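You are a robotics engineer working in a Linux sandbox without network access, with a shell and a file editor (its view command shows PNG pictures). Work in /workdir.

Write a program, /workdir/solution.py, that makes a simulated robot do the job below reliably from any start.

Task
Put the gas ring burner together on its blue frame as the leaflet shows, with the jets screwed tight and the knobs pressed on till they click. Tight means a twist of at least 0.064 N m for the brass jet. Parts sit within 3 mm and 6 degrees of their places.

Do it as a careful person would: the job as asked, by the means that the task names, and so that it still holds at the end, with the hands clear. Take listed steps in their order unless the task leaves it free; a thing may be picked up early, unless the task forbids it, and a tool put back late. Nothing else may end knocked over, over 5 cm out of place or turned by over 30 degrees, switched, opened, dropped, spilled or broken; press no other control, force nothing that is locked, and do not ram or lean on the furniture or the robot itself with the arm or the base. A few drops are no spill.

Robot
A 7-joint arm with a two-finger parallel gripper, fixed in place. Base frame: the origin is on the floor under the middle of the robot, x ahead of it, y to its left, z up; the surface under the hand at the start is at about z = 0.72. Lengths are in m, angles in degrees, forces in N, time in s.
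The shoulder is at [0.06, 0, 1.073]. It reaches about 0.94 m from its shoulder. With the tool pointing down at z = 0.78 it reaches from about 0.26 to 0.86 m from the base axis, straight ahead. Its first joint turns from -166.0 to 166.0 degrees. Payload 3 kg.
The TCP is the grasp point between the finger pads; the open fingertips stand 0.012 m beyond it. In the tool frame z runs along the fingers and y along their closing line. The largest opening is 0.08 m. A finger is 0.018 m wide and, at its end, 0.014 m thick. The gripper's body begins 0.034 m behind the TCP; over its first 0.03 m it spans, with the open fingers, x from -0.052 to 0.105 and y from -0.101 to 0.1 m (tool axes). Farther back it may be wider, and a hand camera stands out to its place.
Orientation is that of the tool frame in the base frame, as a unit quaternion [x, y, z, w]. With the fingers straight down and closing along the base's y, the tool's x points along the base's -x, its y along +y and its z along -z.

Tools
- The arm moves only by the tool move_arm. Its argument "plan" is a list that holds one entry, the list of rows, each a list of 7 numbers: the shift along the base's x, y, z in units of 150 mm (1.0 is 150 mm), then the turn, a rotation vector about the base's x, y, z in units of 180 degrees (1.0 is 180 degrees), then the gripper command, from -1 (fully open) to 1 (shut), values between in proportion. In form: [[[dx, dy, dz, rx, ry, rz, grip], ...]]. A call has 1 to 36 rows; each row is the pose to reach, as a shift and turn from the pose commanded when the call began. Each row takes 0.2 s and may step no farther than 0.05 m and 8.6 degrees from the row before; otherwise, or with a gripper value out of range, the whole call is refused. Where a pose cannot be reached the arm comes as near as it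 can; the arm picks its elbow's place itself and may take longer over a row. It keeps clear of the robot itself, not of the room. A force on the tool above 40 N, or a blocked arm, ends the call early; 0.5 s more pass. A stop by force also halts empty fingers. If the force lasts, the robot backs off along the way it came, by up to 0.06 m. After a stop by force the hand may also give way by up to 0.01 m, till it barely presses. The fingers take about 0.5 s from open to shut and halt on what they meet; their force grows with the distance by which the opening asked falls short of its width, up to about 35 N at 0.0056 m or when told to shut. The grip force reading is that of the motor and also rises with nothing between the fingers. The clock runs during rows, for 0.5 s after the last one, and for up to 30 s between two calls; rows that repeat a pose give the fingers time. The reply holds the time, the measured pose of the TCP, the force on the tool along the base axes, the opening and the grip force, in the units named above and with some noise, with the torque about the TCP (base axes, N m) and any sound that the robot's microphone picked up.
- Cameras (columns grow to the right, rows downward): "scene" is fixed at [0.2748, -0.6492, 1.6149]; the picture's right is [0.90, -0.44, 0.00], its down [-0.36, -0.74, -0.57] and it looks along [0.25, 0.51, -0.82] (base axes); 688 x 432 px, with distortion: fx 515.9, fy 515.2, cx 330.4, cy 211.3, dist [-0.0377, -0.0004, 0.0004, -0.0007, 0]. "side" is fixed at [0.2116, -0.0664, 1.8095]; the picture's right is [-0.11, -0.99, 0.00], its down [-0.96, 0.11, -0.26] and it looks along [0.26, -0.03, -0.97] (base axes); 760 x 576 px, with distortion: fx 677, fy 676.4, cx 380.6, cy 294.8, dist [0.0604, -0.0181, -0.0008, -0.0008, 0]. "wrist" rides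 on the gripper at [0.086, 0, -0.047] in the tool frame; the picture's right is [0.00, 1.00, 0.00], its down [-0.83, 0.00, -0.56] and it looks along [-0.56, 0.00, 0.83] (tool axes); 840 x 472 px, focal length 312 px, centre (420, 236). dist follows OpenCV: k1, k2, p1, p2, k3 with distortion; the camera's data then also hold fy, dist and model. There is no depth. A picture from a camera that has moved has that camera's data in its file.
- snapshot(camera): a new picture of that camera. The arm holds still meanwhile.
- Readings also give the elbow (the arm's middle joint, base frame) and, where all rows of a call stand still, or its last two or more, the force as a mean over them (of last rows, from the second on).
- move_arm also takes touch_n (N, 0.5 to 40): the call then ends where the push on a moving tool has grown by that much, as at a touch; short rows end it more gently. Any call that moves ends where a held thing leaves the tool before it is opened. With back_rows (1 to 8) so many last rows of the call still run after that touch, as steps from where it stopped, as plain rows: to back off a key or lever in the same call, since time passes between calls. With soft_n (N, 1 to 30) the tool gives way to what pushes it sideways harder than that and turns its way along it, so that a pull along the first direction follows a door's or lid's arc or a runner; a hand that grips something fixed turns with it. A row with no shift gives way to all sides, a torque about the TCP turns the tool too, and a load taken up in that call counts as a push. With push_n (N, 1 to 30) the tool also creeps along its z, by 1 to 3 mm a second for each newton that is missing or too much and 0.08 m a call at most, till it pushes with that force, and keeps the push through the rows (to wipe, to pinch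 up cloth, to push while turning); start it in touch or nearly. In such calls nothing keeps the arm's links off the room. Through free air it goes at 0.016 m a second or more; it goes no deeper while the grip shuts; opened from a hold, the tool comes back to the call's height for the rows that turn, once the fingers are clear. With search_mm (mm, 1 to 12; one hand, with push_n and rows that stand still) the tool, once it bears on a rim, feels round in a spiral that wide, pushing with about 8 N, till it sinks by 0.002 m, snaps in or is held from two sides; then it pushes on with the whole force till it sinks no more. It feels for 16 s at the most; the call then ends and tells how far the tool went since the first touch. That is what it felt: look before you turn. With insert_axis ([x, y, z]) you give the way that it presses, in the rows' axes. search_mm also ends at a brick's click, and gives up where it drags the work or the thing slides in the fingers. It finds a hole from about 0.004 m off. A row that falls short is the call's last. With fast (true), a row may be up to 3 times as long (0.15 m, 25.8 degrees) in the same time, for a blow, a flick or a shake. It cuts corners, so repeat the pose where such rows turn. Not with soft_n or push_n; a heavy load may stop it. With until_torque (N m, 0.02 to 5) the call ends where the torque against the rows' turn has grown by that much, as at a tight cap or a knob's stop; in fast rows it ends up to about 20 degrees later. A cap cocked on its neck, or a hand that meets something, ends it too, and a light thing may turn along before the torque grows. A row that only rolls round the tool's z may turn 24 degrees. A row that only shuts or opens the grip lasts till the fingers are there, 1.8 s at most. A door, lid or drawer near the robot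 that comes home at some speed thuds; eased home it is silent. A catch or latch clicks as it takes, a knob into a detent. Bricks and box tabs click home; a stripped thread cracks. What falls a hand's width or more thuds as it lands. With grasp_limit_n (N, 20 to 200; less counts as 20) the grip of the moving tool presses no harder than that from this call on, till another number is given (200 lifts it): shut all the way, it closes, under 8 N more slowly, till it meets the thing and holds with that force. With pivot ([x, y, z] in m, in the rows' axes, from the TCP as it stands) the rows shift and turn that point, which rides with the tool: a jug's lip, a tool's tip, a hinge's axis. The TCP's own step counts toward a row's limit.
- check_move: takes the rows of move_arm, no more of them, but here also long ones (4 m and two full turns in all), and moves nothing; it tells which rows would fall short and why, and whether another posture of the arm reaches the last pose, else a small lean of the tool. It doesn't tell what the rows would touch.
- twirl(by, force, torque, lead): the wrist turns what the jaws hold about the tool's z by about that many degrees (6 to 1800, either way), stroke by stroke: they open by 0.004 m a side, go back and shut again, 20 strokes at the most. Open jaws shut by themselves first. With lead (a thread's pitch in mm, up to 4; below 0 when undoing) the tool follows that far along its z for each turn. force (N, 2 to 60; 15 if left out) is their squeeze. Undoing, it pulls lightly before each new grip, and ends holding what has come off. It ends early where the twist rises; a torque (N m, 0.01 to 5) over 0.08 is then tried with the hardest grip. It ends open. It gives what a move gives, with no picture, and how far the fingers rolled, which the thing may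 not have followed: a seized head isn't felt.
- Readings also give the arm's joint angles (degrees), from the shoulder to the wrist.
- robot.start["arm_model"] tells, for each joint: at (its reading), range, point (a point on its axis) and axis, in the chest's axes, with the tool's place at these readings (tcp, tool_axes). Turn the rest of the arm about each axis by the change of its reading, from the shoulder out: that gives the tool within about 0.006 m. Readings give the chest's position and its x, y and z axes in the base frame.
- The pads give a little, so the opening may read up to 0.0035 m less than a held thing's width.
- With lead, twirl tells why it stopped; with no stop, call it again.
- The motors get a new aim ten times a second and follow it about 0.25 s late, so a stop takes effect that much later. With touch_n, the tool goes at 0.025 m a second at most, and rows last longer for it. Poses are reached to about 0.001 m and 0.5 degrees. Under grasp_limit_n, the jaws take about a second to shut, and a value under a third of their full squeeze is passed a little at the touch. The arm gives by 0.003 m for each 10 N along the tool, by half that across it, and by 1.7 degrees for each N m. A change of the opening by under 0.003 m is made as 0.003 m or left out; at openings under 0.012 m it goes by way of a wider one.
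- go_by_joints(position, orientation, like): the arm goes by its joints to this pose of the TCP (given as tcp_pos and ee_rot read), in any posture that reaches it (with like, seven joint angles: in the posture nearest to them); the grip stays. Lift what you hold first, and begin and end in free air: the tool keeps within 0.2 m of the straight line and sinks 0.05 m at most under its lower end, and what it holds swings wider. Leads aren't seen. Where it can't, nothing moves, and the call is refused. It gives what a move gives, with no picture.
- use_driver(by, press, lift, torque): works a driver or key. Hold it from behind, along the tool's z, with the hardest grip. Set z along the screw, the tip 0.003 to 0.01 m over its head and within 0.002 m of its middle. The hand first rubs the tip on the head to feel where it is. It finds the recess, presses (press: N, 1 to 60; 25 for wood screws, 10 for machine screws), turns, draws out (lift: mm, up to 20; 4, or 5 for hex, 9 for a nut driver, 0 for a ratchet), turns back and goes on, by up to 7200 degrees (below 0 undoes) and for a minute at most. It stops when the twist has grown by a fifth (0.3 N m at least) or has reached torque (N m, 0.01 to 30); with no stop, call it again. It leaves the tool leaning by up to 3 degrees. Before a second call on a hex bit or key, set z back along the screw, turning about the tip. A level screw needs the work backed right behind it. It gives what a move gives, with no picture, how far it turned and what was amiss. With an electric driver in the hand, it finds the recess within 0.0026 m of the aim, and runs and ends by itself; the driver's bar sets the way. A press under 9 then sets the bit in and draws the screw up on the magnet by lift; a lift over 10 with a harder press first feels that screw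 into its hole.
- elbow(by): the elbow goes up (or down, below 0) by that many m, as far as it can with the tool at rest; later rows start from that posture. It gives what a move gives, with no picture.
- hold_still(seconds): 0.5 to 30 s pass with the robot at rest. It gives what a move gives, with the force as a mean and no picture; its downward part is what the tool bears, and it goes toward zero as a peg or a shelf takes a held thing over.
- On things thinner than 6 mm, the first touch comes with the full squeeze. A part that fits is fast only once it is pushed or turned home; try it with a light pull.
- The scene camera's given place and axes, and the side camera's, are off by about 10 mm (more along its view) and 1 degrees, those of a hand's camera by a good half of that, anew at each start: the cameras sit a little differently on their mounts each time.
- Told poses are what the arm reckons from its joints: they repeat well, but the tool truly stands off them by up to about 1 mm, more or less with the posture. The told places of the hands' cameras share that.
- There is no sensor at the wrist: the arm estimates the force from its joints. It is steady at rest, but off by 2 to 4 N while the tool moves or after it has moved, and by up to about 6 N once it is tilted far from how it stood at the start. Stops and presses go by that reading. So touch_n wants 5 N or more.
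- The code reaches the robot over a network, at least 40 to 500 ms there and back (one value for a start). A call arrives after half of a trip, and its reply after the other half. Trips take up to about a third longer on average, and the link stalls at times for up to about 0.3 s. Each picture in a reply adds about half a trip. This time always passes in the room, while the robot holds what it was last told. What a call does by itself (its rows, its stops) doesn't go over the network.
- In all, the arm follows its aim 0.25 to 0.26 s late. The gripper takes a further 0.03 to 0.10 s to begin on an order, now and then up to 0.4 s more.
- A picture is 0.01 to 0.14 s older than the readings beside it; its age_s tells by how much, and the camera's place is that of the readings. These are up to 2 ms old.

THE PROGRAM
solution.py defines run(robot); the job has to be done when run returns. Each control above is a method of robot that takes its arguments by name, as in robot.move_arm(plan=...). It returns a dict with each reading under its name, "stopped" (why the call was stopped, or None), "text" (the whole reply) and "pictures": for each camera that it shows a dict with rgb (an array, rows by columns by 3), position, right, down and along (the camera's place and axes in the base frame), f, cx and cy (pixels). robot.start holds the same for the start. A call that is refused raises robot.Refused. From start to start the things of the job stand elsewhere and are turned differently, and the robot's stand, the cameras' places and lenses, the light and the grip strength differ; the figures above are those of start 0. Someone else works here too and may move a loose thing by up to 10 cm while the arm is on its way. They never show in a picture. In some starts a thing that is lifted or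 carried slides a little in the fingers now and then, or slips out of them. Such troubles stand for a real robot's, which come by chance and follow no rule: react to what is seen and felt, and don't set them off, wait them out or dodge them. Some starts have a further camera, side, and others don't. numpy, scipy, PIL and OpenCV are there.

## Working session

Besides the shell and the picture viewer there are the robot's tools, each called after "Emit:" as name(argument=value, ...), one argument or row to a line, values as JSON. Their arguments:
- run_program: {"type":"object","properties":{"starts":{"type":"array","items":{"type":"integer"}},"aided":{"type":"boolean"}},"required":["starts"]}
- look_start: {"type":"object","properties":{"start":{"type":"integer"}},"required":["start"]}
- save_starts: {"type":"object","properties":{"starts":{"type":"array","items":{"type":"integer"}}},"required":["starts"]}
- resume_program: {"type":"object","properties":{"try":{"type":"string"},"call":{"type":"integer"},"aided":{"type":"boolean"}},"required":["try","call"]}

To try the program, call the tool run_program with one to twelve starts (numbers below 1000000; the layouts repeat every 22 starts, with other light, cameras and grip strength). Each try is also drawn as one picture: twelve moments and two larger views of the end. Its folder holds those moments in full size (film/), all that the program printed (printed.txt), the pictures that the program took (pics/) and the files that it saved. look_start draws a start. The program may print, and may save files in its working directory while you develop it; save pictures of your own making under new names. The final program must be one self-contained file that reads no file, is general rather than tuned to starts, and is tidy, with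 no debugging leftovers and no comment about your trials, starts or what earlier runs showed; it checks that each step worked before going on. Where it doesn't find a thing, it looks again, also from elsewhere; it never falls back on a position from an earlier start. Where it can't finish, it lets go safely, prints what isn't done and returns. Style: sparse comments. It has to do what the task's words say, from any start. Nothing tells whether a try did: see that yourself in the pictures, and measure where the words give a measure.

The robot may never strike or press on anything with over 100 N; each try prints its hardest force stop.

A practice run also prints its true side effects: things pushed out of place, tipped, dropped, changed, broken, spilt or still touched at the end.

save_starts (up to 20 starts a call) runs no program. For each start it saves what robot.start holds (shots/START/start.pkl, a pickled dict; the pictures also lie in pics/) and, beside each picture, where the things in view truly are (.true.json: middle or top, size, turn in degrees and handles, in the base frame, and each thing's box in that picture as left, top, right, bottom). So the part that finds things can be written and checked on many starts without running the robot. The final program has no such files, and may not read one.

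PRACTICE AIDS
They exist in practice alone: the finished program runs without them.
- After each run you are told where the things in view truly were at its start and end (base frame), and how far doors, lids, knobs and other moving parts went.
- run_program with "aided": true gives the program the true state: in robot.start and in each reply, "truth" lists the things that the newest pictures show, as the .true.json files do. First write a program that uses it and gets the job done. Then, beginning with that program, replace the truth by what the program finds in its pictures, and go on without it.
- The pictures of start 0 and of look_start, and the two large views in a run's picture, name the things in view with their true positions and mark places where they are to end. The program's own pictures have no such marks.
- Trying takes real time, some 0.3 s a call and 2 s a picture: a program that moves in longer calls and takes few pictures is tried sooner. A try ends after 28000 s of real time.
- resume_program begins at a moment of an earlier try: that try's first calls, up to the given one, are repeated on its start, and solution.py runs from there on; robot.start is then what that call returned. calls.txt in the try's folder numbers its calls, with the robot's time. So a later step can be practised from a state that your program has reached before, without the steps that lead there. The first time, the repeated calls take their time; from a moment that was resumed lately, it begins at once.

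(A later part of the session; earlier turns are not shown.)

Emit:
run_program(
  starts=[22,23,24,25,26,27,28,29,30,31,32],
  aided=true,
)

```text
start 22: the program ran to its end; ended at 1200 s after 494 calls; force stops 1, the hardest at 56 N; side effects: none; picture: runs/018_start22/film.png
truly, at the start (base frame, m): air sleeve middle [0.399, -0.197, 0.738], turned 78.0 degrees; air sleeve middle [0.398, -0.26, 0.738], turned 118.0 degrees; air sleeve middle [0.409, -0.386, 0.738], turned 151.0 degrees; outer burner ring middle [0.579, 0.082, 0.732], turned -179.0 degrees; inner burner head middle [0.789, 0.17, 0.732], turned 80.0 degrees; large brass crown middle [0.623, 0.314, 0.728], turned -4.0 degrees; small brass crown middle [0.713, 0.121, 0.729], turned 93.0 degrees; pan support middle [0.661, -0.382, 0.768], turned -2.0 degrees; pan support middle [0.66, -0.426, 0.768], turned -2.0 degrees; pan support middle [0.658, -0.47, 0.768], turned -2.0 degrees; pan support middle [0.656, -0.514, 0.768], turned -2.0 degrees; brass jet middle [0.449, -0.218, 0.727], turned 34.0 degrees; brass jet middle [0.506, -0.32, 0.727], turned 35.0 degrees; brass jet middle [0.544, -0.485, 0.727], turned -120.0 degrees; red valve knob middle [0.456, 0.146, 0.731], turned -68.0 degrees; red valve knob middle [0.335, 0.251, 0.731], turned -13.0 degrees
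truly, at the end (base frame, m): air sleeve middle [0.65, -0.18, 0.76], turned 93.0 degrees; air sleeve middle [0.65, -0.243, 0.76], turned 137.0 degrees; air sleeve middle [0.65, -0.117, 0.76], turned -165.0 degrees; outer burner ring middle [0.65, -0.18, 0.781], turned 90.0 degrees; inner burner head middle [0.649, -0.18, 0.781], turned 50.0 degrees; large brass crown middle [0.649, -0.181, 0.795], turned -49.0 degrees; small brass crown middle [0.649, -0.181, 0.795], turned 63.0 degrees; pan support middle [0.708, -0.123, 0.783], turned 45.0 degrees; pan support middle [0.708, -0.239, 0.783], turned -45.0 degrees; pan support middle [0.591, -0.122, 0.783], turned 135.0 degrees; pan support middle [0.591, -0.239, 0.783], turned -135.0 degrees; brass jet middle [0.649, -0.243, 0.757], turned 157.0 degrees; brass jet middle [0.649, -0.18, 0.757], turned 155.0 degrees; brass jet middle [0.65, -0.117, 0.757], turned -7.0 degrees; red valve knob middle [0.521, -0.144, 0.765], turned -99.0 degrees; red valve knob middle [0.52, -0.216, 0.765], turned -87.0 degrees
MOVED #256 outer burner ring [[0.579, 0.082, 0.732]] -> [0.531, 0.008, 0.732] 0
Trying again: the outer ring is not where it was
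Trying again: the outer ring does not go in
The burner is assembled.

start 23: the program ran to its end; ended at 669 s after 195 calls; force stops 0; side effects: none; picture: runs/018_start23/film.png
truly, at the start (base frame, m): air sleeve middle [0.418, -0.414, 0.738], turned 100.0 degrees; air sleeve middle [0.683, -0.433, 0.738], turned -14.0 degrees; air sleeve middle [0.428, -0.281, 0.738], turned 82.0 degrees; outer burner ring middle [0.566, 0.132, 0.732], turned -91.0 degrees; inner burner head middle [0.798, 0.196, 0.732], turned 58.0 degrees; large brass crown middle [0.664, 0.381, 0.728], turned -117.0 degrees; small brass crown middle [0.702, 0.137, 0.728], turned 93.0 degrees; pan support middle [0.629, -0.239, 0.768], turned -8.0 degrees; pan support middle [0.623, -0.283, 0.768], turned -8.0 degrees; pan support middle [0.617, -0.326, 0.768], turned -8.0 degrees; pan support middle [0.611, -0.37, 0.768], turned -8.0 degrees; brass jet middle [0.541, -0.331, 0.727], turned 82.0 degrees; brass jet middle [0.42, -0.236, 0.727], turned -109.0 degrees; brass jet middle [0.425, -0.042, 0.727], turned 97.0 degrees; red valve knob middle [0.379, 0.353, 0.731], turned 98.0 degrees; red valve knob middle [0.442, 0.075, 0.731], turned -63.0 degrees
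truly, at the end (base frame, m): air sleeve middle [0.418, -0.414, 0.738], turned 100.0 degrees; air sleeve middle [0.683, -0.433, 0.738], turned -14.0 degrees; air sleeve middle [0.428, -0.281, 0.738], turned 82.0 degrees; outer burner ring middle [0.566, 0.132, 0.732], turned -91.0 degrees; inner burner head middle [0.798, 0.196, 0.732], turned 58.0 degrees; large brass crown middle [0.664, 0.381, 0.728], turned -117.0 degrees; small brass crown middle [0.702, 0.137, 0.728], turned 93.0 degrees; pan support middle [0.629, -0.239, 0.768], turned -8.0 degrees; pan support middle [0.623, -0.283, 0.768], turned -8.0 degrees; pan support middle [0.617, -0.326, 0.768], turned -8.0 degrees; pan support middle [0.611, -0.37, 0.768], turned -8.0 degrees; brass jet middle [0.541, -0.331, 0.727], turned 82.0 degrees; brass jet middle [0.65, -0.143, 0.757], turned -52.0 degrees; red valve knob middle [0.379, 0.353, 0.731], turned 98.0 degrees; red valve knob middle [0.442, 0.075, 0.731], turned -63.0 degrees; support rack middle [0.623, -0.305, 0.732], turned -98.0 degrees
Trying again: the arm fell short
Trying again: no free way
Trying again: the arm fell short
Trying again: the arm fell short
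Trying again: the arm fell short
Trying again: the arm fell short
Trying again: the arm fell short
Not finished, as the arm fell short. Still to do: jet, air sleeve, air sleeve, air sleeve, outer ring, inner head, small crown, large crown, pan support, pan support, pan support, pan support, knob, knob

start 24: the program ran to its end; ended at 2540 s after 998 calls; force stops 1, the hardest at 40 N; side effects: none; picture: runs/018_start24/film.png
truly, at the start (base frame, m): air sleeve middle [0.385, -0.166, 0.738], turned -23.0 degrees; air sleeve middle [0.47, -0.408, 0.738], turned -45.0 degrees; air sleeve middle [0.549, -0.439, 0.738], turned -179.0 degrees; outer burner ring middle [0.563, 0.026, 0.732], turned -91.0 degrees; inner burner head middle [0.714, 0.06, 0.732], turned 175.0 degrees; large brass crown middle [0.579, 0.246, 0.728], turned 85.0 degrees; small brass crown middle [0.72, 0.147, 0.728], turned -54.0 degrees; pan support middle [0.662, -0.364, 0.768], turned 18.0 degrees; pan support middle [0.676, -0.406, 0.768], turned 18.0 degrees; pan support middle [0.69, -0.448, 0.768], turned 18.0 degrees; pan support middle [0.704, -0.49, 0.768], turned 18.0 degrees; brass jet middle [0.532, -0.373, 0.727], turned -167.0 degrees; brass jet middle [0.418, -0.473, 0.727], turned -143.0 degrees; brass jet middle [0.466, -0.262, 0.727], turned -89.0 degrees; red valve knob middle [0.429, 0.199, 0.731], turned 28.0 degrees; red valve knob middle [0.444, -0.098, 0.731], turned 41.0 degrees
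truly, at the end (base frame, m): air sleeve middle [0.649, -0.18, 0.76], turned -22.0 degrees; air sleeve middle [0.649, -0.243, 0.76], turned -16.0 degrees; air sleeve middle [0.65, -0.116, 0.76], turned -150.0 degrees; outer burner ring middle [0.65, -0.179, 0.781], turned -91.0 degrees; inner burner head middle [0.649, -0.179, 0.781], turned 145.0 degrees; large brass crown middle [0.649, -0.18, 0.795], turned 41.0 degrees; small brass crown middle [0.648, -0.18, 0.795], turned -160.0 degrees; pan support middle [0.708, -0.121, 0.783], turned 45.0 degrees; pan support middle [0.708, -0.238, 0.783], turned -45.0 degrees; pan support middle [0.592, -0.122, 0.783], turned 135.0 degrees; pan support middle [0.378, -0.396, 0.73], turned -51.0 degrees; brass jet middle [0.649, -0.117, 0.757], turned -8.0 degrees; brass jet middle [0.65, -0.243, 0.757], turned -23.0 degrees; brass jet middle [0.649, -0.18, 0.757], turned -23.0 degrees; red valve knob middle [0.429, 0.199, 0.731], turned 28.0 degrees; red valve knob middle [0.444, -0.098, 0.731], turned 41.0 degrees
Trying again: the small crown sits badly in the fingers
Trying again: the small crown sits badly in the fingers
Trying again: the small crown sits badly in the fingers
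Trying again: the small crown sits badly in the fingers
Trying again: the small crown sits badly in the fingers
MOVED #434 pan support [[0.371, -0.388, 0.736]] -> [0.378, -0.396, 0.73] 64
Trying again: the pan support is not where it was
Trying again: no pan support is to be seen
Trying again: no pan support is to be seen
Trying again: no pan support is to be seen
Trying again: the small crown is not where it was
Trying again: no pan support is to be seen
Trying again: no pan support is to be seen
Not finished, as no pan support is to be seen. Still to do: pan support, knob, knob

start 25: the program ran to its end; ended at 1450 s after 572 calls; force stops 1, the hardest at 48 N; side effects: none; picture: runs/018_start25/film.png
truly, at the start (base frame, m): air sleeve middle [0.636, 0.203, 0.738], turned -48.0 degrees; air sleeve middle [0.625, 0.102, 0.738], turned 78.0 degrees; air sleeve middle [0.776, 0.093, 0.738], turned -29.0 degrees; outer burner ring middle [0.391, 0.493, 0.732], turned -42.0 degrees; inner burner head middle [0.286, 0.36, 0.732], turned 150.0 degrees; large brass crown middle [0.212, 0.674, 0.728], turned -56.0 degrees; small brass crown middle [0.401, 0.713, 0.728], turned 132.0 degrees; pan support middle [0.704, 0.294, 0.768], turned 70.0 degrees; pan support middle [0.745, 0.279, 0.768], turned 70.0 degrees; pan support middle [0.787, 0.264, 0.768], turned 70.0 degrees; pan support middle [0.828, 0.249, 0.768], turned 70.0 degrees; brass jet middle [0.592, 0.217, 0.727], turned -166.0 degrees; brass jet middle [0.457, 0.256, 0.727], turned 161.0 degrees; brass jet middle [0.603, 0.155, 0.727], turned -88.0 degrees; red valve knob middle [0.51, 0.586, 0.731], turned -67.0 degrees; red valve knob middle [0.11, 0.409, 0.731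], turned 70.0 degrees
truly, at the end (base frame, m): air sleeve middle [0.632, 0.359, 0.76], turned -79.0 degrees; air sleeve middle [0.587, 0.403, 0.76], turned 108.0 degrees; air sleeve middle [0.543, 0.448, 0.76], turned 2.0 degrees; outer burner ring middle [0.588, 0.404, 0.781], turned -45.0 degrees; inner burner head middle [0.588, 0.403, 0.781], turned 135.0 degrees; large brass crown middle [0.588, 0.403, 0.795], turned -101.0 degrees; small brass crown middle [0.588, 0.403, 0.795], turned 86.0 degrees; pan support middle [0.588, 0.485, 0.783], turned 90.0 degrees; pan support middle [0.67, 0.403, 0.783], turned 0.0 degrees; pan support middle [0.506, 0.403, 0.783], turned 180.0 degrees; pan support middle [0.587, 0.321, 0.783], turned -90.0 degrees; brass jet middle [0.543, 0.448, 0.757], turned 34.0 degrees; brass jet middle [0.587, 0.403, 0.757], turned 35.0 degrees; brass jet middle [0.632, 0.358, 0.757], turned -8.0 degrees; red valve knob middle [0.47, 0.337, 0.765], turned -82.0 degrees; red valve knob middle [0.521, 0.286, 0.765], turned 25.0 degrees
Trying again: the small crown sits badly in the fingers
Trying again: the small crown is not where it was
Trying again: the small crown is not where it was
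Trying again: the small crown is not where it was
Trying again: the small crown is not where it was
Trying again: the small crown is not where it was
Trying again: the small crown is not where it was
Trying again: the small crown cannot be got at
Not finished, as the small crown cannot be got at. Still to do: small crown

start 26: the program ran to its end; ended at 1468 s after 598 calls; force stops 0; side effects: none; picture: runs/018_start26/film.png
truly, at the start (base frame, m): air sleeve middle [0.729, -0.368, 0.738], turned -4.0 degrees; air sleeve middle [0.379, -0.121, 0.738], turned -46.0 degrees; air sleeve middle [0.43, -0.162, 0.738], turned -89.0 degrees; outer burner ring middle [0.552, 0.157, 0.732], turned -84.0 degrees; inner burner head middle [0.699, 0.097, 0.732], turned 94.0 degrees; large brass crown middle [0.676, 0.385, 0.728], turned -82.0 degrees; small brass crown middle [0.853, 0.261, 0.728], turned -170.0 degrees; pan support middle [0.644, -0.261, 0.768], turned 2.0 degrees; pan support middle [0.646, -0.305, 0.768], turned 2.0 degrees; pan support middle [0.647, -0.349, 0.768], turned 2.0 degrees; pan support middle [0.649, -0.393, 0.768], turned 2.0 degrees; brass jet middle [0.805, -0.338, 0.727], turned 25.0 degrees; brass jet middle [0.497, -0.414, 0.727], turned 120.0 degrees; brass jet middle [0.41, -0.219, 0.727], turned 110.0 degrees; red valve knob middle [0.504, 0.384, 0.731], turned -141.0 degrees; red valve knob middle [0.386, -0.006, 0.731], turned 169.0 degrees
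truly, at the end (base frame, m): air sleeve middle [0.65, -0.017, 0.76], turned -150.0 degrees; air sleeve middle [0.65, -0.08, 0.76], turned -30.0 degrees; air sleeve middle [0.65, -0.143, 0.76], turned -89.0 degrees; outer burner ring middle [0.651, -0.08, 0.781], turned -90.0 degrees; inner burner head middle [0.65, -0.08, 0.781], turned 79.0 degrees; large brass crown middle [0.651, -0.081, 0.795], turned -127.0 degrees; small brass crown middle [0.65, -0.08, 0.795], turned 56.0 degrees; pan support middle [0.708, -0.022, 0.783], turned 45.0 degrees; pan support middle [0.708, -0.138, 0.783], turned -45.0 degrees; pan support middle [0.592, -0.022, 0.783], turned 135.0 degrees; pan support middle [0.592, -0.139, 0.783], turned -136.0 degrees; brass jet middle [0.65, -0.017, 0.757], turned 169.0 degrees; red valve knob middle [0.521, -0.044, 0.765], turned 176.0 degrees; red valve knob middle [0.521, -0.116, 0.765], turned 170.0 degrees; burner frame middle [0.626, -0.08, 0.743], turned -90.0 degrees; leaflet middle [0.898, -0.038, 0.841], turned -89.0 degrees
Trying again: the large crown is not where it was
Trying again: the small crown is not where it was
Trying again: the small crown is not where it was
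Trying again: the large crown is not where it was
Trying again: the large crown is not where it was
Trying again: the small crown is not where it was
Trying again: the small crown is not where it was
Not finished, as the small crown is not where it was. Still to do: small crown, large crown

start 27: the program ran to its end; ended at 2081 s after 707 calls; force stops 0; side effects: none; picture: runs/018_start27/film.png
truly, at the start (base frame, m): air sleeve middle [0.529, -0.324, 0.738], turned -17.0 degrees; air sleeve middle [0.484, -0.244, 0.738], turned -23.0 degrees; air sleeve middle [0.439, -0.086, 0.738], turned 91.0 degrees; outer burner ring middle [0.565, 0.145, 0.732], turned -91.0 degrees; inner burner head middle [0.817, 0.253, 0.732], turned -145.0 degrees; large brass crown middle [0.639, 0.407, 0.728], turned -142.0 degrees; small brass crown middle [0.713, 0.138, 0.728], turned -122.0 degrees; pan support middle [0.684, -0.272, 0.768], turned 8.0 degrees; pan support middle [0.69, -0.315, 0.768], turned 8.0 degrees; pan support middle [0.696, -0.359, 0.768], turned 8.0 degrees; pan support middle [0.702, -0.403, 0.768], turned 8.0 degrees; brass jet middle [0.411, -0.16, 0.727], turned 0.0 degrees; brass jet middle [0.469, -0.417, 0.727], turned 8.0 degrees; brass jet middle [0.608, -0.223, 0.727], turned 110.0 degrees; red valve knob middle [0.3, 0.162, 0.731], turned 130.0 degrees; red valve knob middle [0.442, 0.105, 0.731], turned -9.0 degrees
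truly, at the end (base frame, m): air sleeve middle [0.65, -0.017, 0.76], turned 13.0 degrees; air sleeve middle [0.65, -0.143, 0.76], turned -8.0 degrees; air sleeve middle [0.65, -0.08, 0.76], turned 107.0 degrees; outer burner ring middle [0.65, -0.081, 0.781], turned -90.0 degrees; inner burner head middle [0.651, -0.08, 0.781], turned -114.0 degrees; large brass crown middle [0.651, -0.081, 0.795], turned 173.0 degrees; small brass crown middle [0.65, -0.08, 0.795], turned -160.0 degrees; pan support middle [0.707, -0.022, 0.783], turned 45.0 degrees; pan support middle [0.708, -0.138, 0.783], turned -45.0 degrees; pan support middle [0.592, -0.022, 0.783], turned 135.0 degrees; pan support middle [0.592, -0.138, 0.783], turned -135.0 degrees; brass jet middle [0.65, -0.08, 0.757], turned 172.0 degrees; brass jet middle [0.65, -0.143, 0.757], turned 156.0 degrees; brass jet middle [0.65, -0.017, 0.757], turned 171.0 degrees; red valve knob middle [0.521, -0.116, 0.765], turned -128.0 degrees; red valve knob middle [0.521, -0.044, 0.765], turned -26.0 degrees
Trying again: the arm was stopped: stopped in row 4: the held thing left the tool; the commanded pose is now the measured one
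Trying again: the small crown sits badly in the fingers
Trying again: the large crown is not where it was
Trying again: the large crown is not where it was
Trying again: the large crown is not where it was
Trying again: the small crown is not where it was
Trying again: the small crown is not where it was
Trying again: the large crown is not where it was
Trying again: the large crown is not where it was
Not finished, as the large crown is not where it was. Still to do: large crown

start 28: the program ran to its end; ended at 1418 s after 559 calls; force stops 0; side effects: none; picture: runs/018_start28/film.png
truly, at the start (base frame, m): air sleeve middle [0.424, -0.179, 0.738], turned -111.0 degrees; air sleeve middle [0.59, -0.237, 0.738], turned -166.0 degrees; air sleeve middle [0.537, -0.227, 0.738], turned 78.0 degrees; outer burner ring middle [0.503, 0.193, 0.732], turned -59.0 degrees; inner burner head middle [0.669, 0.097, 0.732], turned -75.0 degrees; large brass crown middle [0.801, 0.326, 0.728], turned -174.0 degrees; small brass crown middle [0.828, 0.197, 0.728], turned 174.0 degrees; pan support middle [0.662, -0.287, 0.768], turned 2.0 degrees; pan support middle [0.664, -0.331, 0.768], turned 2.0 degrees; pan support middle [0.665, -0.375, 0.768], turned 2.0 degrees; pan support middle [0.667, -0.419, 0.768], turned 2.0 degrees; brass jet middle [0.761, -0.336, 0.727], turned 69.0 degrees; brass jet middle [0.431, -0.051, 0.727], turned -53.0 degrees; brass jet middle [0.576, -0.288, 0.727], turned -173.0 degrees; red valve knob middle [0.593, 0.44, 0.731], turned 70.0 degrees; red valve knob middle [0.503, 0.394, 0.731], turned -168.0 degrees
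truly, at the end (base frame, m): air sleeve middle [0.65, -0.08, 0.76], turned -97.0 degrees; air sleeve middle [0.65, -0.016, 0.76], turned -150.0 degrees; air sleeve middle [0.65, -0.142, 0.76], turned 75.0 degrees; outer burner ring middle [0.65, -0.079, 0.781], turned -90.0 degrees; inner burner head middle [0.649, -0.079, 0.781], turned -90.0 degrees; large brass crown middle [0.649, -0.078, 0.795], turned 158.0 degrees; small brass crown middle [0.65, -0.08, 0.795], turned 114.0 degrees; pan support middle [0.708, -0.022, 0.783], turned 45.0 degrees; pan support middle [0.707, -0.138, 0.783], turned -45.0 degrees; pan support middle [0.592, -0.021, 0.783], turned 135.0 degrees; pan support middle [0.592, -0.137, 0.783], turned -135.0 degrees; brass jet middle [0.65, -0.017, 0.757], turned -9.0 degrees; brass jet middle [0.65, -0.08, 0.757], turned 172.0 degrees; brass jet middle [0.65, -0.143, 0.757], turned -24.0 degrees; red valve knob middle [0.521, -0.043, 0.765], turned 13.0 degrees; red valve knob middle [0.521, -0.115, 0.765], turned 132.0 degrees
MOVED #305 large brass crown [[0.801, 0.326, 0.728]] -> [0.747, 0.297, 0.728] 0
Trying again: the large crown is not where it was
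Trying again: the small crown is not where it was
Trying again: the small crown is not where it was
Trying again: the small crown is not where it was
Trying again: the small crown cannot be got at
Trying again: the small crown is not where it was
Trying again: the small crown cannot be got at
Trying again: the small crown is not where it was
Not finished, as the small crown is not where it was. Still to do: small crown

start 29: the program ran to its end; ended at 1322 s after 498 calls; force stops 1, the hardest at 42 N; side effects: none; picture: runs/018_start29/film.png
truly, at the start (base frame, m): air sleeve middle [0.837, 0.009, 0.738], turned 144.0 degrees; air sleeve middle [0.567, 0.105, 0.738], turned -114.0 degrees; air sleeve middle [0.918, 0.195, 0.738], turned 115.0 degrees; outer burner ring middle [0.45, 0.439, 0.732], turned -43.0 degrees; inner burner head middle [0.596, 0.523, 0.732], turned 141.0 degrees; large brass crown middle [0.276, 0.632, 0.728], turned -122.0 degrees; small brass crown middle [0.66, 0.622, 0.728], turned -13.0 degrees; pan support middle [0.73, 0.163, 0.768], turned 57.0 degrees; pan support middle [0.766, 0.139, 0.768], turned 57.0 degrees; pan support middle [0.803, 0.115, 0.768], turned 57.0 degrees; pan support middle [0.84, 0.091, 0.768], turned 57.0 degrees; brass jet middle [0.498, 0.135, 0.727], turned -86.0 degrees; brass jet middle [0.473, 0.255, 0.727], turned 54.0 degrees; brass jet middle [0.692, -0.086, 0.727], turned -60.0 degrees; red valve knob middle [0.286, 0.356, 0.731], turned 0.0 degrees; red valve knob middle [0.353, 0.151, 0.731], turned -20.0 degrees
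truly, at the end (base frame, m): air sleeve middle [0.702, 0.287, 0.76], turned -126.0 degrees; air sleeve middle [0.657, 0.332, 0.76], turned -99.0 degrees; air sleeve middle [0.613, 0.376, 0.76], turned -36.0 degrees; outer burner ring middle [0.657, 0.331, 0.781], turned -45.0 degrees; inner burner head middle [0.658, 0.332, 0.781], turned 126.0 degrees; large brass crown middle [0.658, 0.332, 0.795], turned -167.0 degrees; small brass crown middle [0.658, 0.332, 0.795], turned 3.0 degrees; pan support middle [0.657, 0.415, 0.783], turned 90.0 degrees; pan support middle [0.74, 0.332, 0.783], turned 0.0 degrees; pan support middle [0.575, 0.332, 0.783], turned -180.0 degrees; pan support middle [0.657, 0.25, 0.783], turned -90.0 degrees; brass jet middle [0.657, 0.332, 0.757], turned 22.0 degrees; brass jet middle [0.702, 0.288, 0.757], turned 19.0 degrees; brass jet middle [0.613, 0.377, 0.757], turned 35.0 degrees; red valve knob middle [0.541, 0.266, 0.765], turned -15.0 degrees; red valve knob middle [0.592, 0.215, 0.765], turned -35.0 degrees
Trying again: the large crown is not where it was
The burner is assembled.

start 30: the program ran to its end; ended at 1260 s after 491 calls; force stops 0; side effects: none; picture: runs/018_start30/film.png
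truly, at the start (base frame, m): air sleeve middle [0.498, -0.017, 0.738], turned 37.0 degrees; air sleeve middle [0.492, -0.391, 0.738], turned 134.0 degrees; air sleeve middle [0.404, -0.275, 0.738], turned 76.0 degrees; outer burner ring middle [0.405, 0.138, 0.732], turned 31.0 degrees; inner burner head middle [0.658, 0.008, 0.732], turned 73.0 degrees; large brass crown middle [0.81, 0.22, 0.728], turned 6.0 degrees; small brass crown middle [0.691, 0.089, 0.729], turned 99.0 degrees; pan support middle [0.686, -0.363, 0.768], turned 2.0 degrees; pan support middle [0.687, -0.407, 0.768], turned 2.0 degrees; pan support middle [0.689, -0.451, 0.768], turned 2.0 degrees; pan support middle [0.69, -0.495, 0.768], turned 2.0 degrees; brass jet middle [0.443, -0.517, 0.727], turned -93.0 degrees; brass jet middle [0.604, -0.442, 0.727], turned 139.0 degrees; brass jet middle [0.404, -0.424, 0.727], turned 117.0 degrees; red valve knob middle [0.797, 0.077, 0.731], turned 97.0 degrees; red valve knob middle [0.674, 0.163, 0.731], turned 52.0 degrees
truly, at the end (base frame, m): air sleeve middle [0.65, -0.18, 0.76], turned 21.0 degrees; air sleeve middle [0.65, -0.243, 0.76], turned 150.0 degrees; air sleeve middle [0.65, -0.117, 0.76], turned -119.0 degrees; outer burner ring middle [0.65, -0.18, 0.781], turned -90.0 degrees; inner burner head middle [0.65, -0.18, 0.781], turned 43.0 degrees; large brass crown middle [0.649, -0.18, 0.795], turned -24.0 degrees; small brass crown middle [0.65, -0.18, 0.795], turned 69.0 degrees; pan support middle [0.708, -0.123, 0.783], turned 45.0 degrees; pan support middle [0.708, -0.238, 0.783], turned -45.0 degrees; pan support middle [0.592, -0.122, 0.783], turned 135.0 degrees; pan support middle [0.592, -0.238, 0.783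], turned -135.0 degrees; brass jet middle [0.65, -0.243, 0.757], turned -24.0 degrees; brass jet middle [0.65, -0.117, 0.757], turned -7.0 degrees; brass jet middle [0.65, -0.18, 0.757], turned -24.0 degrees; red valve knob middle [0.521, -0.144, 0.765], turned 127.0 degrees; red valve knob middle [0.521, -0.216, 0.765], turned 7.0 degrees
Trying again: the arm was stopped: stopped in row 5: the held thing left the tool; the commanded pose is now the measured one
Trying again: the air sleeve did not come up: stopped in row 5: the held thing left the tool; the commanded pose is now the measured one
Trying again: the arm was stopped: stopped in row 12: the held thing left the tool; the commanded pose is now the measured one
The burner is assembled.

start 31: the program ran to its end; ended at 1636 s after 598 calls; force stops 0; side effects: none; picture: runs/018_start31/film.png
truly, at the start (base frame, m): air sleeve middle [0.732, -0.561, 0.738], turned -4.0 degrees; air sleeve middle [0.465, -0.412, 0.738], turned -11.0 degrees; air sleeve middle [0.488, -0.602, 0.738], turned -148.0 degrees; outer burner ring middle [0.562, -0.014, 0.732], turned -89.0 degrees; inner burner head middle [0.421, -0.145, 0.732], turned 134.0 degrees; large brass crown middle [0.863, 0.123, 0.728], turned 131.0 degrees; small brass crown middle [0.433, 0.131, 0.728], turned 160.0 degrees; pan support middle [0.651, -0.394, 0.768], turned -4.0 degrees; pan support middle [0.648, -0.438, 0.768], turned -4.0 degrees; pan support middle [0.645, -0.482, 0.768], turned -4.0 degrees; pan support middle [0.641, -0.526, 0.768], turned -4.0 degrees; brass jet middle [0.38, -0.313, 0.727], turned 20.0 degrees; brass jet middle [0.726, -0.365, 0.727], turned 67.0 degrees; brass jet middle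 [0.758, -0.506, 0.727], turned 7.0 degrees; red valve knob middle [0.615, 0.212, 0.731], turned -130.0 degrees; red valve knob middle [0.42, 0.024, 0.731], turned -8.0 degrees
truly, at the end (base frame, m): air sleeve middle [0.65, -0.167, 0.76], turned -137.0 degrees; air sleeve middle [0.649, -0.23, 0.76], turned -8.0 degrees; air sleeve middle [0.65, -0.293, 0.76], turned -163.0 degrees; outer burner ring middle [0.65, -0.23, 0.781], turned -90.0 degrees; inner burner head middle [0.649, -0.23, 0.781], turned 135.0 degrees; large brass crown middle [0.651, -0.229, 0.795], turned 103.0 degrees; small brass crown middle [0.65, -0.23, 0.795], turned 85.0 degrees; pan support middle [0.592, -0.288, 0.783], turned -135.0 degrees; pan support middle [0.707, -0.288, 0.783], turned -45.0 degrees; pan support middle [0.592, -0.172, 0.783], turned 135.0 degrees; pan support middle [0.707, -0.172, 0.783], turned 45.0 degrees; brass jet middle [0.65, -0.23, 0.757], turned -145.0 degrees; brass jet middle [0.65, -0.293, 0.757], turned 171.0 degrees; brass jet middle [0.649, -0.167, 0.757], turned -83.0 degrees; red valve knob middle [0.52, -0.194, 0.765], turned 171.0 degrees; red valve knob middle [0.521, -0.266, 0.765], turned -53.0 degrees
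Trying again: the jet cannot be got at
MOVED #227 air sleeve [[0.465, -0.412, 0.738]] -> [0.411, -0.42, 0.738] 0
MOVED #228 air sleeve [[0.411, -0.42, 0.738]] -> [0.397, -0.422, 0.738] 0
Trying again: the air sleeve is not where it was
Trying again: the small crown sits badly in the fingers
Trying again: the small crown sits badly in the fingers
Trying again: the large crown is not where it was
The burner is assembled.

start 32: the program ran to its end; ended at 1942 s after 731 calls; force stops 1, the hardest at 61 N; side effects: none; picture: runs/018_start32/film.png
truly, at the start (base frame, m): air sleeve middle [0.582, -0.361, 0.738], turned -69.0 degrees; air sleeve middle [0.478, -0.298, 0.738], turned -142.0 degrees; air sleeve middle [0.393, -0.161, 0.738], turned 126.0 degrees; outer burner ring middle [0.57, 0.152, 0.732], turned -97.0 degrees; inner burner head middle [0.389, -0.018, 0.732], turned -137.0 degrees; large brass crown middle [0.715, 0.36, 0.728], turned 95.0 degrees; small brass crown middle [0.714, 0.074, 0.728], turned -160.0 degrees; pan support middle [0.682, -0.296, 0.768], turned -8.0 degrees; pan support middle [0.676, -0.339, 0.768], turned -8.0 degrees; pan support middle [0.669, -0.383, 0.768], turned -8.0 degrees; pan support middle [0.663, -0.426, 0.768], turned -8.0 degrees; brass jet middle [0.461, -0.127, 0.727], turned -61.0 degrees; brass jet middle [0.813, -0.302, 0.727], turned 17.0 degrees; brass jet middle [0.386, -0.354, 0.727], turned 165.0 degrees; red valve knob middle [0.37, 0.086, 0.731], turned 18.0 degrees; red valve knob middle [0.442, 0.345, 0.731], turned -65.0 degrees
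truly, at the end (base frame, m): air sleeve middle [0.651, -0.017, 0.76], turned -38.0 degrees; air sleeve middle [0.649, -0.143, 0.76], turned -127.0 degrees; air sleeve middle [0.651, -0.08, 0.76], turned 141.0 degrees; outer burner ring middle [0.65, -0.081, 0.781], turned -91.0 degrees; inner burner head middle [0.65, -0.08, 0.781], turned -137.0 degrees; large brass crown middle [0.65, -0.082, 0.795], turned 45.0 degrees; small brass crown middle [0.65, -0.081, 0.795], turned 169.0 degrees; pan support middle [0.708, -0.023, 0.783], turned 47.0 degrees; pan support middle [0.708, -0.139, 0.783], turned -45.0 degrees; pan support middle [0.592, -0.022, 0.783], turned 135.0 degrees; pan support middle [0.592, -0.139, 0.783], turned -135.0 degrees; brass jet middle [0.65, -0.143, 0.757], turned -24.0 degrees; brass jet middle [0.65, -0.017, 0.757], turned 170.0 degrees; brass jet middle [0.65, -0.08, 0.757], turned -11.0 degrees; red valve knob middle [0.521, -0.044, 0.765], turned 99.0 degrees; red valve knob middle [0.521, -0.116, 0.765], turned -111.0 degrees
Trying again: the small crown sits badly in the fingers
Trying again: the arm was stopped: stopped in row 11: the held thing left the tool; the commanded pose is now the measured one
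Trying again: the large crown is not where it was
Trying again: the large crown is not where it was
Trying again: the large crown is not where it was
Trying again: the large crown is not where it was
Trying again: the large crown is not where it was
Trying again: the large crown did not come up: stopped in row 5: the held thing left the tool; the commanded pose is now the measured one
Trying again: the large crown is not where it was
Not finished, as the large crown is not where it was. Still to do: large crown
```

```bash
cd /workdir; for s in 22 24 25 26 27 28 29 30 31 32; do echo "== $s"; grep -E "placed (small|large) crown" runs/018_start$s/log.txt | cut -c9-110 | head -9; done
```

```text
== 22
 small crown [ 0.2 -0.3 -0.5] 0.72 104 pic 383 TRUE [-0.3 -0.4 -0.1] tilt 0/0
 large crown [-0.8  0.7 -1.3] 0.53 134 pic 397 TRUE [-0.3 -0.4 -0.3] tilt 0/0
 large crown [-0.6 -0.6  0.9] 0.52 228 pic 494 TRUE [-0.4 -0.4 -0.3] tilt 0/0
 small crown [ 0.1 -0.8  0.1] 0.80 74 pic 494 TRUE [-0.4 -0.4 -0.1] tilt 0/0
== 24
 small crown [-1.4 -0.7 -0.3] 0.62 74 pic 365 TRUE [-0.4 -0.4 -0.3] tilt 0/0
 large crown [-1.1  0.2 -1.3] 0.56 123 pic 380 TRUE [ 0.5 -0.7 -0.5] tilt 0/0
 large crown [-1.3 -0.8 -0.1] 0.54 231 pic 600 TRUE [ 0.4 -0.9 -0.5] tilt 0/0
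 small crown [-0.4 -0.6 -0.9] 0.61 51 pic 600 TRUE [-0.5 -0.5 -0.3] tilt 0/0
 large crown [-0.8 -0.7 -0.1] 0.54 230 pic 674 TRUE [ 0.5 -0.8 -0.5] tilt 0/0
 small crown [-0.3 -0.8 -0.7] 0.66 55 pic 674 TRUE [-0.5 -0.5 -0.3] tilt 0/0
 large crown [-0.9 -0.7  0.1] 0.54 232 pic 749 TRUE [ 0.5 -0.8 -0.5] tilt 0/0
 small crown [0. 0. 0.] 0.00 0 pic 749 TRUE [-0.5 -0.4 -0.3] tilt 0/0
 large crown [-0.6 -0.8 -0. ] 0.51 221 pic 848 TRUE [ 0.4 -0.7 -0.5] tilt 0/0
== 25
 small crown [ 0.3 -0.4 -0.4] 1.00 46 pic 337 TRUE [ 0.1 -0.9 -0.2] tilt 0/0
 large crown [-0.5 -1.  -0.3] 0.52 115 pic 351 TRUE [ 0.3 -0.9 -0.4] tilt 0/0
 large crown [-0.5 -1.3  0.5] 0.64 242 pic 450 TRUE [-0.1 -0.9 -0.4] tilt 0/0
 small crown [0. 0. 0.] 0.00 0 pic 450 TRUE [-0.1 -0.9 -0.2] tilt 0/0
 large crown [-0.3 -0.8  0.5] 0.60 226 pic 482 TRUE [-0.  -1.1 -0.4] tilt 0/0
 small crown [0. 0. 0.] 0.00 0 pic 482 TRUE [-0.  -1.1 -0.2] tilt 0/0
 large crown [-0.2 -0.8  0.5] 0.58 219 pic 498 TRUE [ 0.1 -1.1 -0.4] tilt 0/0
 large crown [-0.3 -0.8  0.5] 0.62 235 pic 518 TRUE [-0.1 -1.1 -0.4] tilt 0/0
 small crown [0. 0. 0.] 0.00 0 pic 518 TRUE [-0.1 -1.1 -0.2] tilt 0/0
== 26
 small crown [-2.2 -0.2  6.7] 0.93 154 pic 302 TRUE [ 0.2  0.8 -0.1] tilt 0/0
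 small crown [ 0.3 -0.7  0.9] 0.78 121 pic 306 TRUE [ 0.5  0.7 -0.1] tilt 0/0
 large crown [ 0.   0.7 -1.9] 0.52 115 pic 320 TRUE [ 1.2 -1.  -0.4] tilt 0/0
 large crown [-0.6 -1.2  1.1] 0.50 206 pic 411 TRUE [ 0.7 -1.2 -0.4] tilt 0/0
 large crown [ 0.2 -0.9 -0.2] 0.74 145 pic 447 TRUE [ 0.  -1.8 -0.4] tilt 0/0
 small crown [0. 0. 0.] 0.00 0 pic 451 TRUE [ 0.4 -0.1 -0.1] tilt 0/0
 large crown [ 0.1 -1.1  0.8] 0.54 221 pic 467 TRUE [ 0.7 -1.5 -0.4] tilt 0/0
 small crown [0. 0. 0.] 0.00 0 pic 467 TRUE [ 0.4 -0.1 -0.1] tilt 0/0
 large crown [-1.6 -1.1  0.7] 0.45 187 pic 483 TRUE [ 0.6 -1.5 -0.4] tilt 0/0
== 27
 small crown [-2.2 -1.   2.4] 0.75 103 pic 336 TRUE [ 0.1 -0.3 -0.3] tilt 0/0
 small crown [ 0.2 -0.3  0.9] 0.72 111 pic 340 TRUE [ 0.  -0.3 -0.3] tilt 0/0
 large crown [ 0.   0.5 -1.8] 0.49 109 pic 354 TRUE [ 1.5 -1.4 -0.6] tilt 0/0
 large crown [ 0.9 -1.2  0.4] 0.54 253 pic 358 TRUE [ 0.6 -2.  -0.6] tilt 0/0
 large crown [-1.7 -1.1 -0.2] 0.49 200 pic 449 TRUE [ 0.3 -1.7 -0.6] tilt 0/0
 large crown [ 1.6 -0.6 -0.5] 0.64 154 pic 490 TRUE [-0.5 -1.4 -0.6] tilt 0/0
 small crown [ 0.3 -0.7  0.7] 0.73 124 pic 494 TRUE [ 0.  -0.3 -0.3] tilt 0/0
 large crown [-0.5 -1.2  0.7] 0.45 187 pic 494 TRUE [ 0.3 -1.7 -0.6] tilt 0/0
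 small crown [ 0.2 -0.5  0.7] 0.72 118 pic 533 TRUE [-0.1 -0.4 -0.3] tilt 0/0
== 28
 small crown [-0.2 -0.1 -0.4] 1.00 49 pic 302 TRUE [ 0.1  0.1 -0.4] tilt 0/0
 large crown [-0.3 -0.8 -1.6] 0.51 121 pic 336 TRUE [-0.4  2.2 -0.6] tilt 0/0
 small crown [0. 0. 0.] 0.00 0 pic 427 TRUE [ 0.2 -0.1 -0.4] tilt 0/0
 large crown [-1.1  1.   0.3] 0.54 204 pic 477 TRUE [ 0.2  2.  -0.6] tilt 0/0
 small crown [0. 0. 0.] 0.00 0 pic 477 TRUE [ 0.  -0.2 -0.4] tilt 0/0
 large crown [-1.   0.9  0.2] 0.55 208 pic 493 TRUE [ 0.3  2.  -0.6] tilt 0/0
 large crown [-0.9  0.9  0.3] 0.55 206 pic 509 TRUE [ 0.2  2.1 -0.6] tilt 0/0
 small crown [0. 0. 0.] 0.00 0 pic 509 TRUE [ 0.  -0.2 -0.4] tilt 0/0
 large crown [-1.3  0.9  0.5] 0.58 219 pic 525 TRUE [ 0.2  2.1 -0.6] tilt 0/0
== 29
 small crown [-1.1 -0.9 -1.3] 0.67 126 pic 343 TRUE [ 0.8  0.2 -0.2] tilt 0/0
 large crown [-1.1 -0.  -2.5] 0.45 99 pic 357 TRUE [ 1.5  0.2 -0.5] tilt 0/0
 large crown [ 0.6 -0.8  0.2] 0.53 255 pic 361 TRUE [ 1.5 -0.5 -0.5] tilt 0/0
 large crown [ 0.3 -1.   0.1] 0.49 211 pic 459 TRUE [ 1.2 -0.2 -0.5] tilt 0/0
 large crown [ 0.  -0.9 -0.7] 0.62 120 pic 494 TRUE [ 1.3 -0.9 -0.5] tilt 0/0
 small crown [ 0.4 -0.4  0.1] 1.00 27 pic 498 TRUE [ 1.4 -0.3 -0.2] tilt 0/0
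 large crown [ 0.6 -0.6 -0.1] 0.50 219 pic 498 TRUE [ 1.4 -0.3 -0.5] tilt 0/0
== 30
 small crown [-0.7  0.6  0.2] 0.59 76 pic 380 TRUE [ 0.4  0.2 -0.3] tilt 0/0
 large crown [-1.2 -0.4 -0.8] 0.57 135 pic 394 TRUE [-0.5  0.2 -0.5] tilt 0/0
 large crown [-1.5  0.3  0.2] 0.57 239 pic 491 TRUE [-0.5  0.3 -0.5] tilt 0/0
 small crown [-0.1  0.3 -0.2] 0.62 52 pic 491 TRUE [ 0.5 -0.1 -0.3] tilt 0/0
== 31
 small crown [-0.3 -0.4  0.3] 0.64 86 pic 447 TRUE [ 0.3 -0.7 -0.4] tilt 0/0
 large crown [-0.6 -0.6 -1.5] 0.41 91 pic 461 TRUE [ 1.4  0.1 -0.6] tilt 0/0
 large crown [0.9 0.3 0.4] 0.57 274 pic 465 TRUE [ 1.3 -0.3 -0.6] tilt 0/0
 large crown [-0.1  0.4  0.3] 0.47 205 pic 559 TRUE [ 1.4 -0.5 -0.6] tilt 0/0
 large crown [ 0.1 -0.7  0.5] 0.57 104 pic 594 TRUE [ 1.7 -0.3 -0.6] tilt 0/0
 small crown [ 0.6 -0.3  0.4] 0.76 128 pic 598 TRUE [ 0.3 -0.9 -0.4] tilt 0/0
 large crown [0.5 0.6 0.7] 0.52 228 pic 598 TRUE [ 1.5 -0.2 -0.6] tilt 0/0
== 32
 small crown [-0.9 -1.1  0.9] 0.66 87 pic 311 TRUE [-1.1 -1.  -0.9] tilt 0/0
 large crown [-0.5  0.7 -1.4] 0.49 109 pic 325 TRUE [ 0.3 -1.9 -1.2] tilt 0/0
 large crown [ 0.1 -1.   0.5] 0.55 255 pic 329 TRUE [-0.7 -1.8 -1.2] tilt 0/0
 large crown [-0.4 -1.3  0.6] 0.47 193 pic 460 TRUE [-0.5 -2.  -1.2] tilt 0/0
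 large crown [-0.2 -1.4 -0.3] 0.62 136 pic 479 TRUE [-1.  -1.6 -1.2] tilt 0/0
 small crown [ 0.1 -0.5  0.8] 0.67 113 pic 483 TRUE [-0.7 -0.8 -0.9] tilt 0/0
 large crown [-0.5 -1.   0.5] 0.46 190 pic 483 TRUE [-0.4 -2.2 -1.2] tilt 0/0
 small crown [ 0.4 -0.6  0.6] 0.66 109 pic 522 TRUE [-0.8 -0.9 -0.9] tilt 0/0
 large crown [-0.4 -1.1  0.7] 0.48 196 pic 522 TRUE [-0.4 -2.3 -1.2] tilt 0/0
```

```bash
cd /workdir; cat ld.py cu.py; cat src/c_fit.py
```

```text
from dev import *
import glob as _g
exec(source(sorted(_g.glob('/workdir/src/*.py'))))
class Run:
    def __init__(s,d):
        s.d=d=sorted(_g.glob(f'/workdir/runs/{d}*'),key=len)[0]; s.h={int(k):v for k,v in json.load(open(d+'/hands.json')).items()}
        fs=sorted([f for f in _g.glob(d+'/pics/*.png') if int(os.path.basename(f).split('_')[0])>0],key=lambda f:int(os.path.basename(f).split('_')[0]))
        s.f=dict(zip(sorted(s.h)[1:],fs[len(fs)-len(s.h)+1:])); s.f[0]=d+'/pics/000_wrist.png'
        s.mount=CAMERA
        for l in open(d+('/log.txt' if os.path.exists(d+'/log.txt') else '/printed.txt')):
            if l.startswith('MOUNT'): x=eval(l[5:]); s.mount=Pose(x[:3],rot(x[3:]))
    def pic(s,n,f=None):
        f=f or s.f[n]; p=json.load(open(f[:-3]+'json')); p['rgb']=cv2.imread(f)[...,::-1].copy(); return p
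    def view(s,n):
        p,q,op=s.h[n]; v=View(s.pic(n),opening=op)
        if 'wrist' in s.f[n]: v.hand=Pose(p,v.told.R@CAMERA.R.T); v.cam=v.hand*s.mount
        else: v.opening=None
        return v
    def fixed(s): return [View(s.pic(0,f)) for f in sorted(_g.glob(s.d+'/pics/000_s*.png'))]
if __name__=='__main__':
    import argparse
    p=argparse.ArgumentParser();p.add_argument('run');p.add_argument('n',type=int,nargs='+');p.add_argument('-c',type=int,default=3);p.add_argument('-s',type=float,default=1.25);p.add_argument('--crop',type=int,nargs=4,default=[170,130,670,472]);p.add_argument('-f',action='store_true');p.add_argument('-g',type=float,default=1)
    a=p.parse_args();r=Run(a.run);ims=[]
    for n in a.n:
        im=cv2.imread(r.f[n]); c=a.crop
        if not a.f: im=im[c[1]:c[3],c[0]:c[2]]
        im=np.ascontiguousarray(im); cv2.putText(im,str(n),(4,16),0,.55,(0,255,255),1); ims.append(im)
    mont(ims,'/workdir/v/m.png',a.c,.75 if a.f and a.s==1.25 else a.s,gain=a.g)
"""close-ups by truth: python cu.py RUN name n..."""
from hu import *
r=Run(sys.argv[1]); tr=json.load(open(r.d+'/truths.json')); ims=[]
for a in sys.argv[2:]:
    if not a.isdigit(): name=a; continue
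    n=int(a); v=r.view(n); T=[t for t in tr[a] if name in t['name']]
    t=min(T,key=lambda t:norm(v.project(np.array(t['centre']))-[420,280])); c=np.array(t['centre']); uv=v.project(c); R=int(max(t.get('size',[.03]))*.8*312/((c-v.cam.p)@v.cam.R[:,2]))+8
    im=cv2.getRectSubPix(cv2.imread(r.f[n]),(2*R,2*R),tuple(map(float,uv))); im=cv2.resize(im,(200,200),interpolation=cv2.INTER_CUBIC)
    cv2.putText(im,'%d t%d'%(n,t['tilt']),(2,14),0,.5,(0,255,255),1); ims.append(im)
mont(ims,'/workdir/v/m.png',6,1,gain=1.2)


# ---------------------------------------------------------------- pictures and outline fitting

class View:
    """A picture with the place of its camera; `hand` and `opening` are given for the wrist camera."""

    def __init__(self, pic, hand=None, opening=None):
        rgb = pic["rgb"].astype(np.float32) / 255
        small = rgb[::4, ::4].reshape(-1, 3)
        spread = np.ptp(small, axis=1) / (small.max(axis=1) + 0.02)
        grey = small[(spread < 0.3) & (small.max(axis=1) < 0.92) & (small.min(axis=1) > 0.08)]
        if len(grey) > 50:
            cast = np.median(grey / grey.mean(axis=1, keepdims=True), axis=0)
            rgb /= cast
        self.rgb = cv2.GaussianBlur(rgb, (0, 0), 0.7)
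        self.size = np.array(rgb.shape[1::-1])
        self.focal = np.array([pic["f"], pic.get("fy", pic["f"])])
        self.centre = np.array([pic["cx"], pic["cy"]]) - 0.5
        self.dist = np.array(pic.get("dist", np.zeros(5)), float)
        u, _, vt = np.linalg.svd(np.c_[pic["right"], pic["down"], pic["along"]])
        self.told = Pose(pic["position"], u @ vt)
        self.cam = self.told
        self.hand, self.opening = hand, opening
        self._channels = {}

    def channel(self, name):
        if name not in self._channels:
            r, g, b = cv2.split(self.rgb)
            light = (r + g + b) / 3
            self._channels[name] = {"light": light, "dark": -light, "warm": r - b, "cool": b - r, "red": r - g,
                                    "brass": 0.4 * r - b, "no brass": b - 0.4 * r}[name]
        return self._channels[name]

    def project(self, pts, cam=None):
        cam = cam or self.cam
        q = (pts - cam.p) @ cam.R
        xy = q[..., :2] / np.maximum(q[..., 2:], 1e-3)
        if self.dist.any():
            k1, k2, p1, p2, k3 = self.dist[:5]
            x, y = xy[..., 0], xy[..., 1]
            r2 = np.minimum(x * x + y * y, 1.5)
            k = 1 + r2 * (k1 + r2 * (k2 + r2 * k3))
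            xy = np.stack([x * k + 2 * p1 * x * y + p2 * (r2 + 2 * x * x),
                           y * k + p1 * (r2 + 2 * y * y) + 2 * p2 * x * y], -1)
        return xy * self.focal + self.centre

    def inside(self, uv, margin=2):
        return np.all((uv > margin) & (uv < self.size - 1 - margin), axis=-1)

    def sample(self, image, uv):
        uv = uv.astype(np.float32)
        return cv2.remap(image, uv[..., 0], uv[..., 1], cv2.INTER_LINEAR, borderMode=cv2.BORDER_REPLICATE)


class Outline:
    """The border of the union (or the overlap) of convex solids; `channel` is higher within it."""

    def __init__(self, solids, channel, overlap=False, weight=1.0, hidden_by=()):
        self.solids, self.channel = list(solids), channel
        self.overlap, self.weight, self.hidden_by = overlap, weight, list(hidden_by)

    def moved(self, pose):
        return Outline([pose(s) for s in self.solids], self.channel, self.overlap, self.weight,
                       [pose(s) for s in self.hidden_by])


def hull(uv):
    """Corner numbers, corners and outward edge normals of the convex hull of picture points."""
    order = cv2.convexHull(uv.astype(np.float32), returnPoints=False).ravel()
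    corners = uv[order]
    edge = np.roll(corners, -1, axis=0) - corners
    normals = np.c_[edge[:, 1], -edge[:, 0]] / (np.linalg.norm(edge, axis=1, keepdims=True) + 1e-9)
    if np.sum((corners - corners.mean(axis=0)) * normals) < 0:
        normals = -normals
    return order, corners, normals


def outside_by(shape, uv):
    _, corners, normals = shape
    return (uv @ normals.T - np.sum(corners * normals, axis=1)).max(axis=1)


def border(view, cam, outline, covers, spacing=2.0):
    """Visible border points: the two corners each lies between, its share of the way, its normal."""
    shapes = [hull(view.project(s, cam)) for s in outline.solids]
    covers = covers + [hull(view.project(s, cam)) for s in outline.hidden_by]
    found, offset = [], 0
    for k, (order, corners, normals) in enumerate(shapes):
        lengths = np.linalg.norm(np.roll(corners, -1, axis=0) - corners, axis=1)
        ends = np.cumsum(lengths)
        along = np.linspace(0, ends[-1], int(np.clip(ends[-1] / spacing, 8, 240)), endpoint=False) + 0.3
        e = np.minimum(np.searchsorted(ends, along), len(order) - 1)
        t = 1 - (ends[e] - along) / (lengths[e] + 1e-9)
        nxt = (e + 1) % len(order)
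        uv = corners[e] + t[:, None] * (corners[nxt] - corners[e])
        keep = view.inside(uv, 4)
        for j, other in enumerate(shapes):
            if j != k:
                d = outside_by(other, uv)
                keep &= d < -0.5 if outline.overlap else d > 0.5
        for cover in covers:
            keep &= outside_by(cover, uv) > 3
        found.append(np.c_[order[e] + offset, order[nxt] + offset, t, normals[e]][keep])
        offset += len(outline.solids[k])
    found = np.vstack(found)
    return found[:, 0].astype(int), found[:, 1].astype(int), found[:, 2:3], found[:, 3:]


def find_edges(view, channel, uv, normals, reach):
    """Where the channel falls most steeply along each normal, and by how much."""
    steps = np.arange(-reach - 1.5, reach + 1.6, 0.5)
    across = uv[:, None] + normals[:, None] * steps[:, None]
    profiles = [view.sample(view.channel(name), across) for name in (("light", "warm") if channel == "any" else [channel])]
    falls = [profile[:, :-4] - profile[:, 4:] for profile in profiles]
    fall = np.hypot(*falls) if channel == "any" else falls[0]
    steps = steps[2:-2]
    peak = (fall[:, 1:-1] >= fall[:, :-2]) & (fall[:, 1:-1] >= fall[:, 2:])
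    best = np.argmax(fall[:, 1:-1] * peak * np.exp(-0.5 * (steps[1:-1] / (0.8 * reach)) ** 2), axis=1) + 1
    rows = np.arange(len(uv))
    a, b, c = fall[rows, best - 1], fall[rows, best], fall[rows, best + 1]
    shift = np.clip(0.5 * (a - c) / np.minimum(a - 2 * b + c, -1e-6), -0.5, 0.5)
    level = view.sample(view.channel("light"), uv[:, None])[:, 0]
    return steps[best] + 0.5 * shift, np.maximum(b, 0) * peak[rows, best - 1] / (level + 0.08)


class Fit:
    """Moves the numbers x until the outlines of scene(x) lie on edges in the pictures.

    scene(x) lists (view, camera pose, outlines, covering solids); `spread` tells how far each number may be off.
    """

    def __init__(self, scene, x, spread, reaches=(8, 5, 3, 2, 2)):
        self.scene = scene
        self.prior, self.spread = np.array(x, float), np.array(spread, float)
        self.x = self.prior.copy()
        self.cov = np.diag(self.spread ** 2)
        self.share, self.count, self.error, self.pose = 0.0, 0, np.inf, Pose()
        for reach in reaches:
            if not self.step(reach):
                self.share = 0.0
                break

    @property
    def quality(self):
        return self.share - 0.4 * min(self.error, 2.0)

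    @property
    def sound(self):
        return self.share > 0.6 and self.count >= 12

    def points(self, x):
        scene, out = self.scene(x), []
        for v, o, i, j, t in self.marks:
            view, cam, outlines, _ = scene[v]
            corners = np.vstack(outlines[o].solids)
            a, b = view.project(corners[i], cam), view.project(corners[j], cam)
            out.append(a + t * (b - a))
        return out

    def step(self, reach):
        scene = self.scene(self.x)
        self.marks, normals = [], []
        for v, (view, cam, outlines, covers) in enumerate(scene):
            shapes = [hull(view.project(s, cam)) for s in covers]
            for o, outline in enumerate(outlines):
                i, j, t, n = border(view, cam, outline, shapes)
                if len(i):
                    self.marks.append((v, o, i, j, t))
                    normals.append(n)
        if sum(map(len, normals)) < 12:
            return False
        uvs, gaps, strengths, weights = self.points(self.x), [], [], []
        for (v, o, *_), uv, n in zip(self.marks, uvs, normals):
            view, outline = scene[v][0], scene[v][2][o]
            gap, strength = find_edges(view, outline.channel, uv, n, reach)
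            gaps.append(gap)
            strengths.append(strength)
            weights.append(outline.weight * np.clip((strength - 0.02) / 0.12, 0, 1))
        uv, n, gap, weight = np.vstack(uvs), np.vstack(normals), np.concatenate(gaps), np.concatenate(weights)
        J = np.stack([np.sum((np.vstack(self.points(self.x + d)) - uv) * n, axis=1) / 1e-3 if d.any() else 0 * gap
                      for d in np.diag(self.spread * 1e-3)], 1)
        off = (self.x - self.prior) / np.maximum(self.spread, 1e-12)
        dx, scale = np.zeros(len(self.x)), max(0.5, reach / 4)
        for k in range(6):
            w = weight / (1 + ((gap - J @ dx) / (scale * (3 if k == 0 else 1))) ** 2) / (6 * scale ** 2)
            H = J.T @ (J * w[:, None]) + np.eye(len(dx))
            dx = np.linalg.solve(H, J.T @ (w * gap) - off)
        self.x = self.x + dx * self.spread
        self.cov = np.linalg.inv(H) * np.outer(self.spread, self.spread)
        self.rest = gap - J @ dx
        self.good = (np.abs(self.rest) < 1.2) & (np.concatenate(strengths) > 0.05)
        self.share, self.count = float(self.good.mean()), int(self.good.sum())
        self.error = float(np.sqrt(np.mean(self.rest[self.good] ** 2))) if self.count else np.inf
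        return True
```

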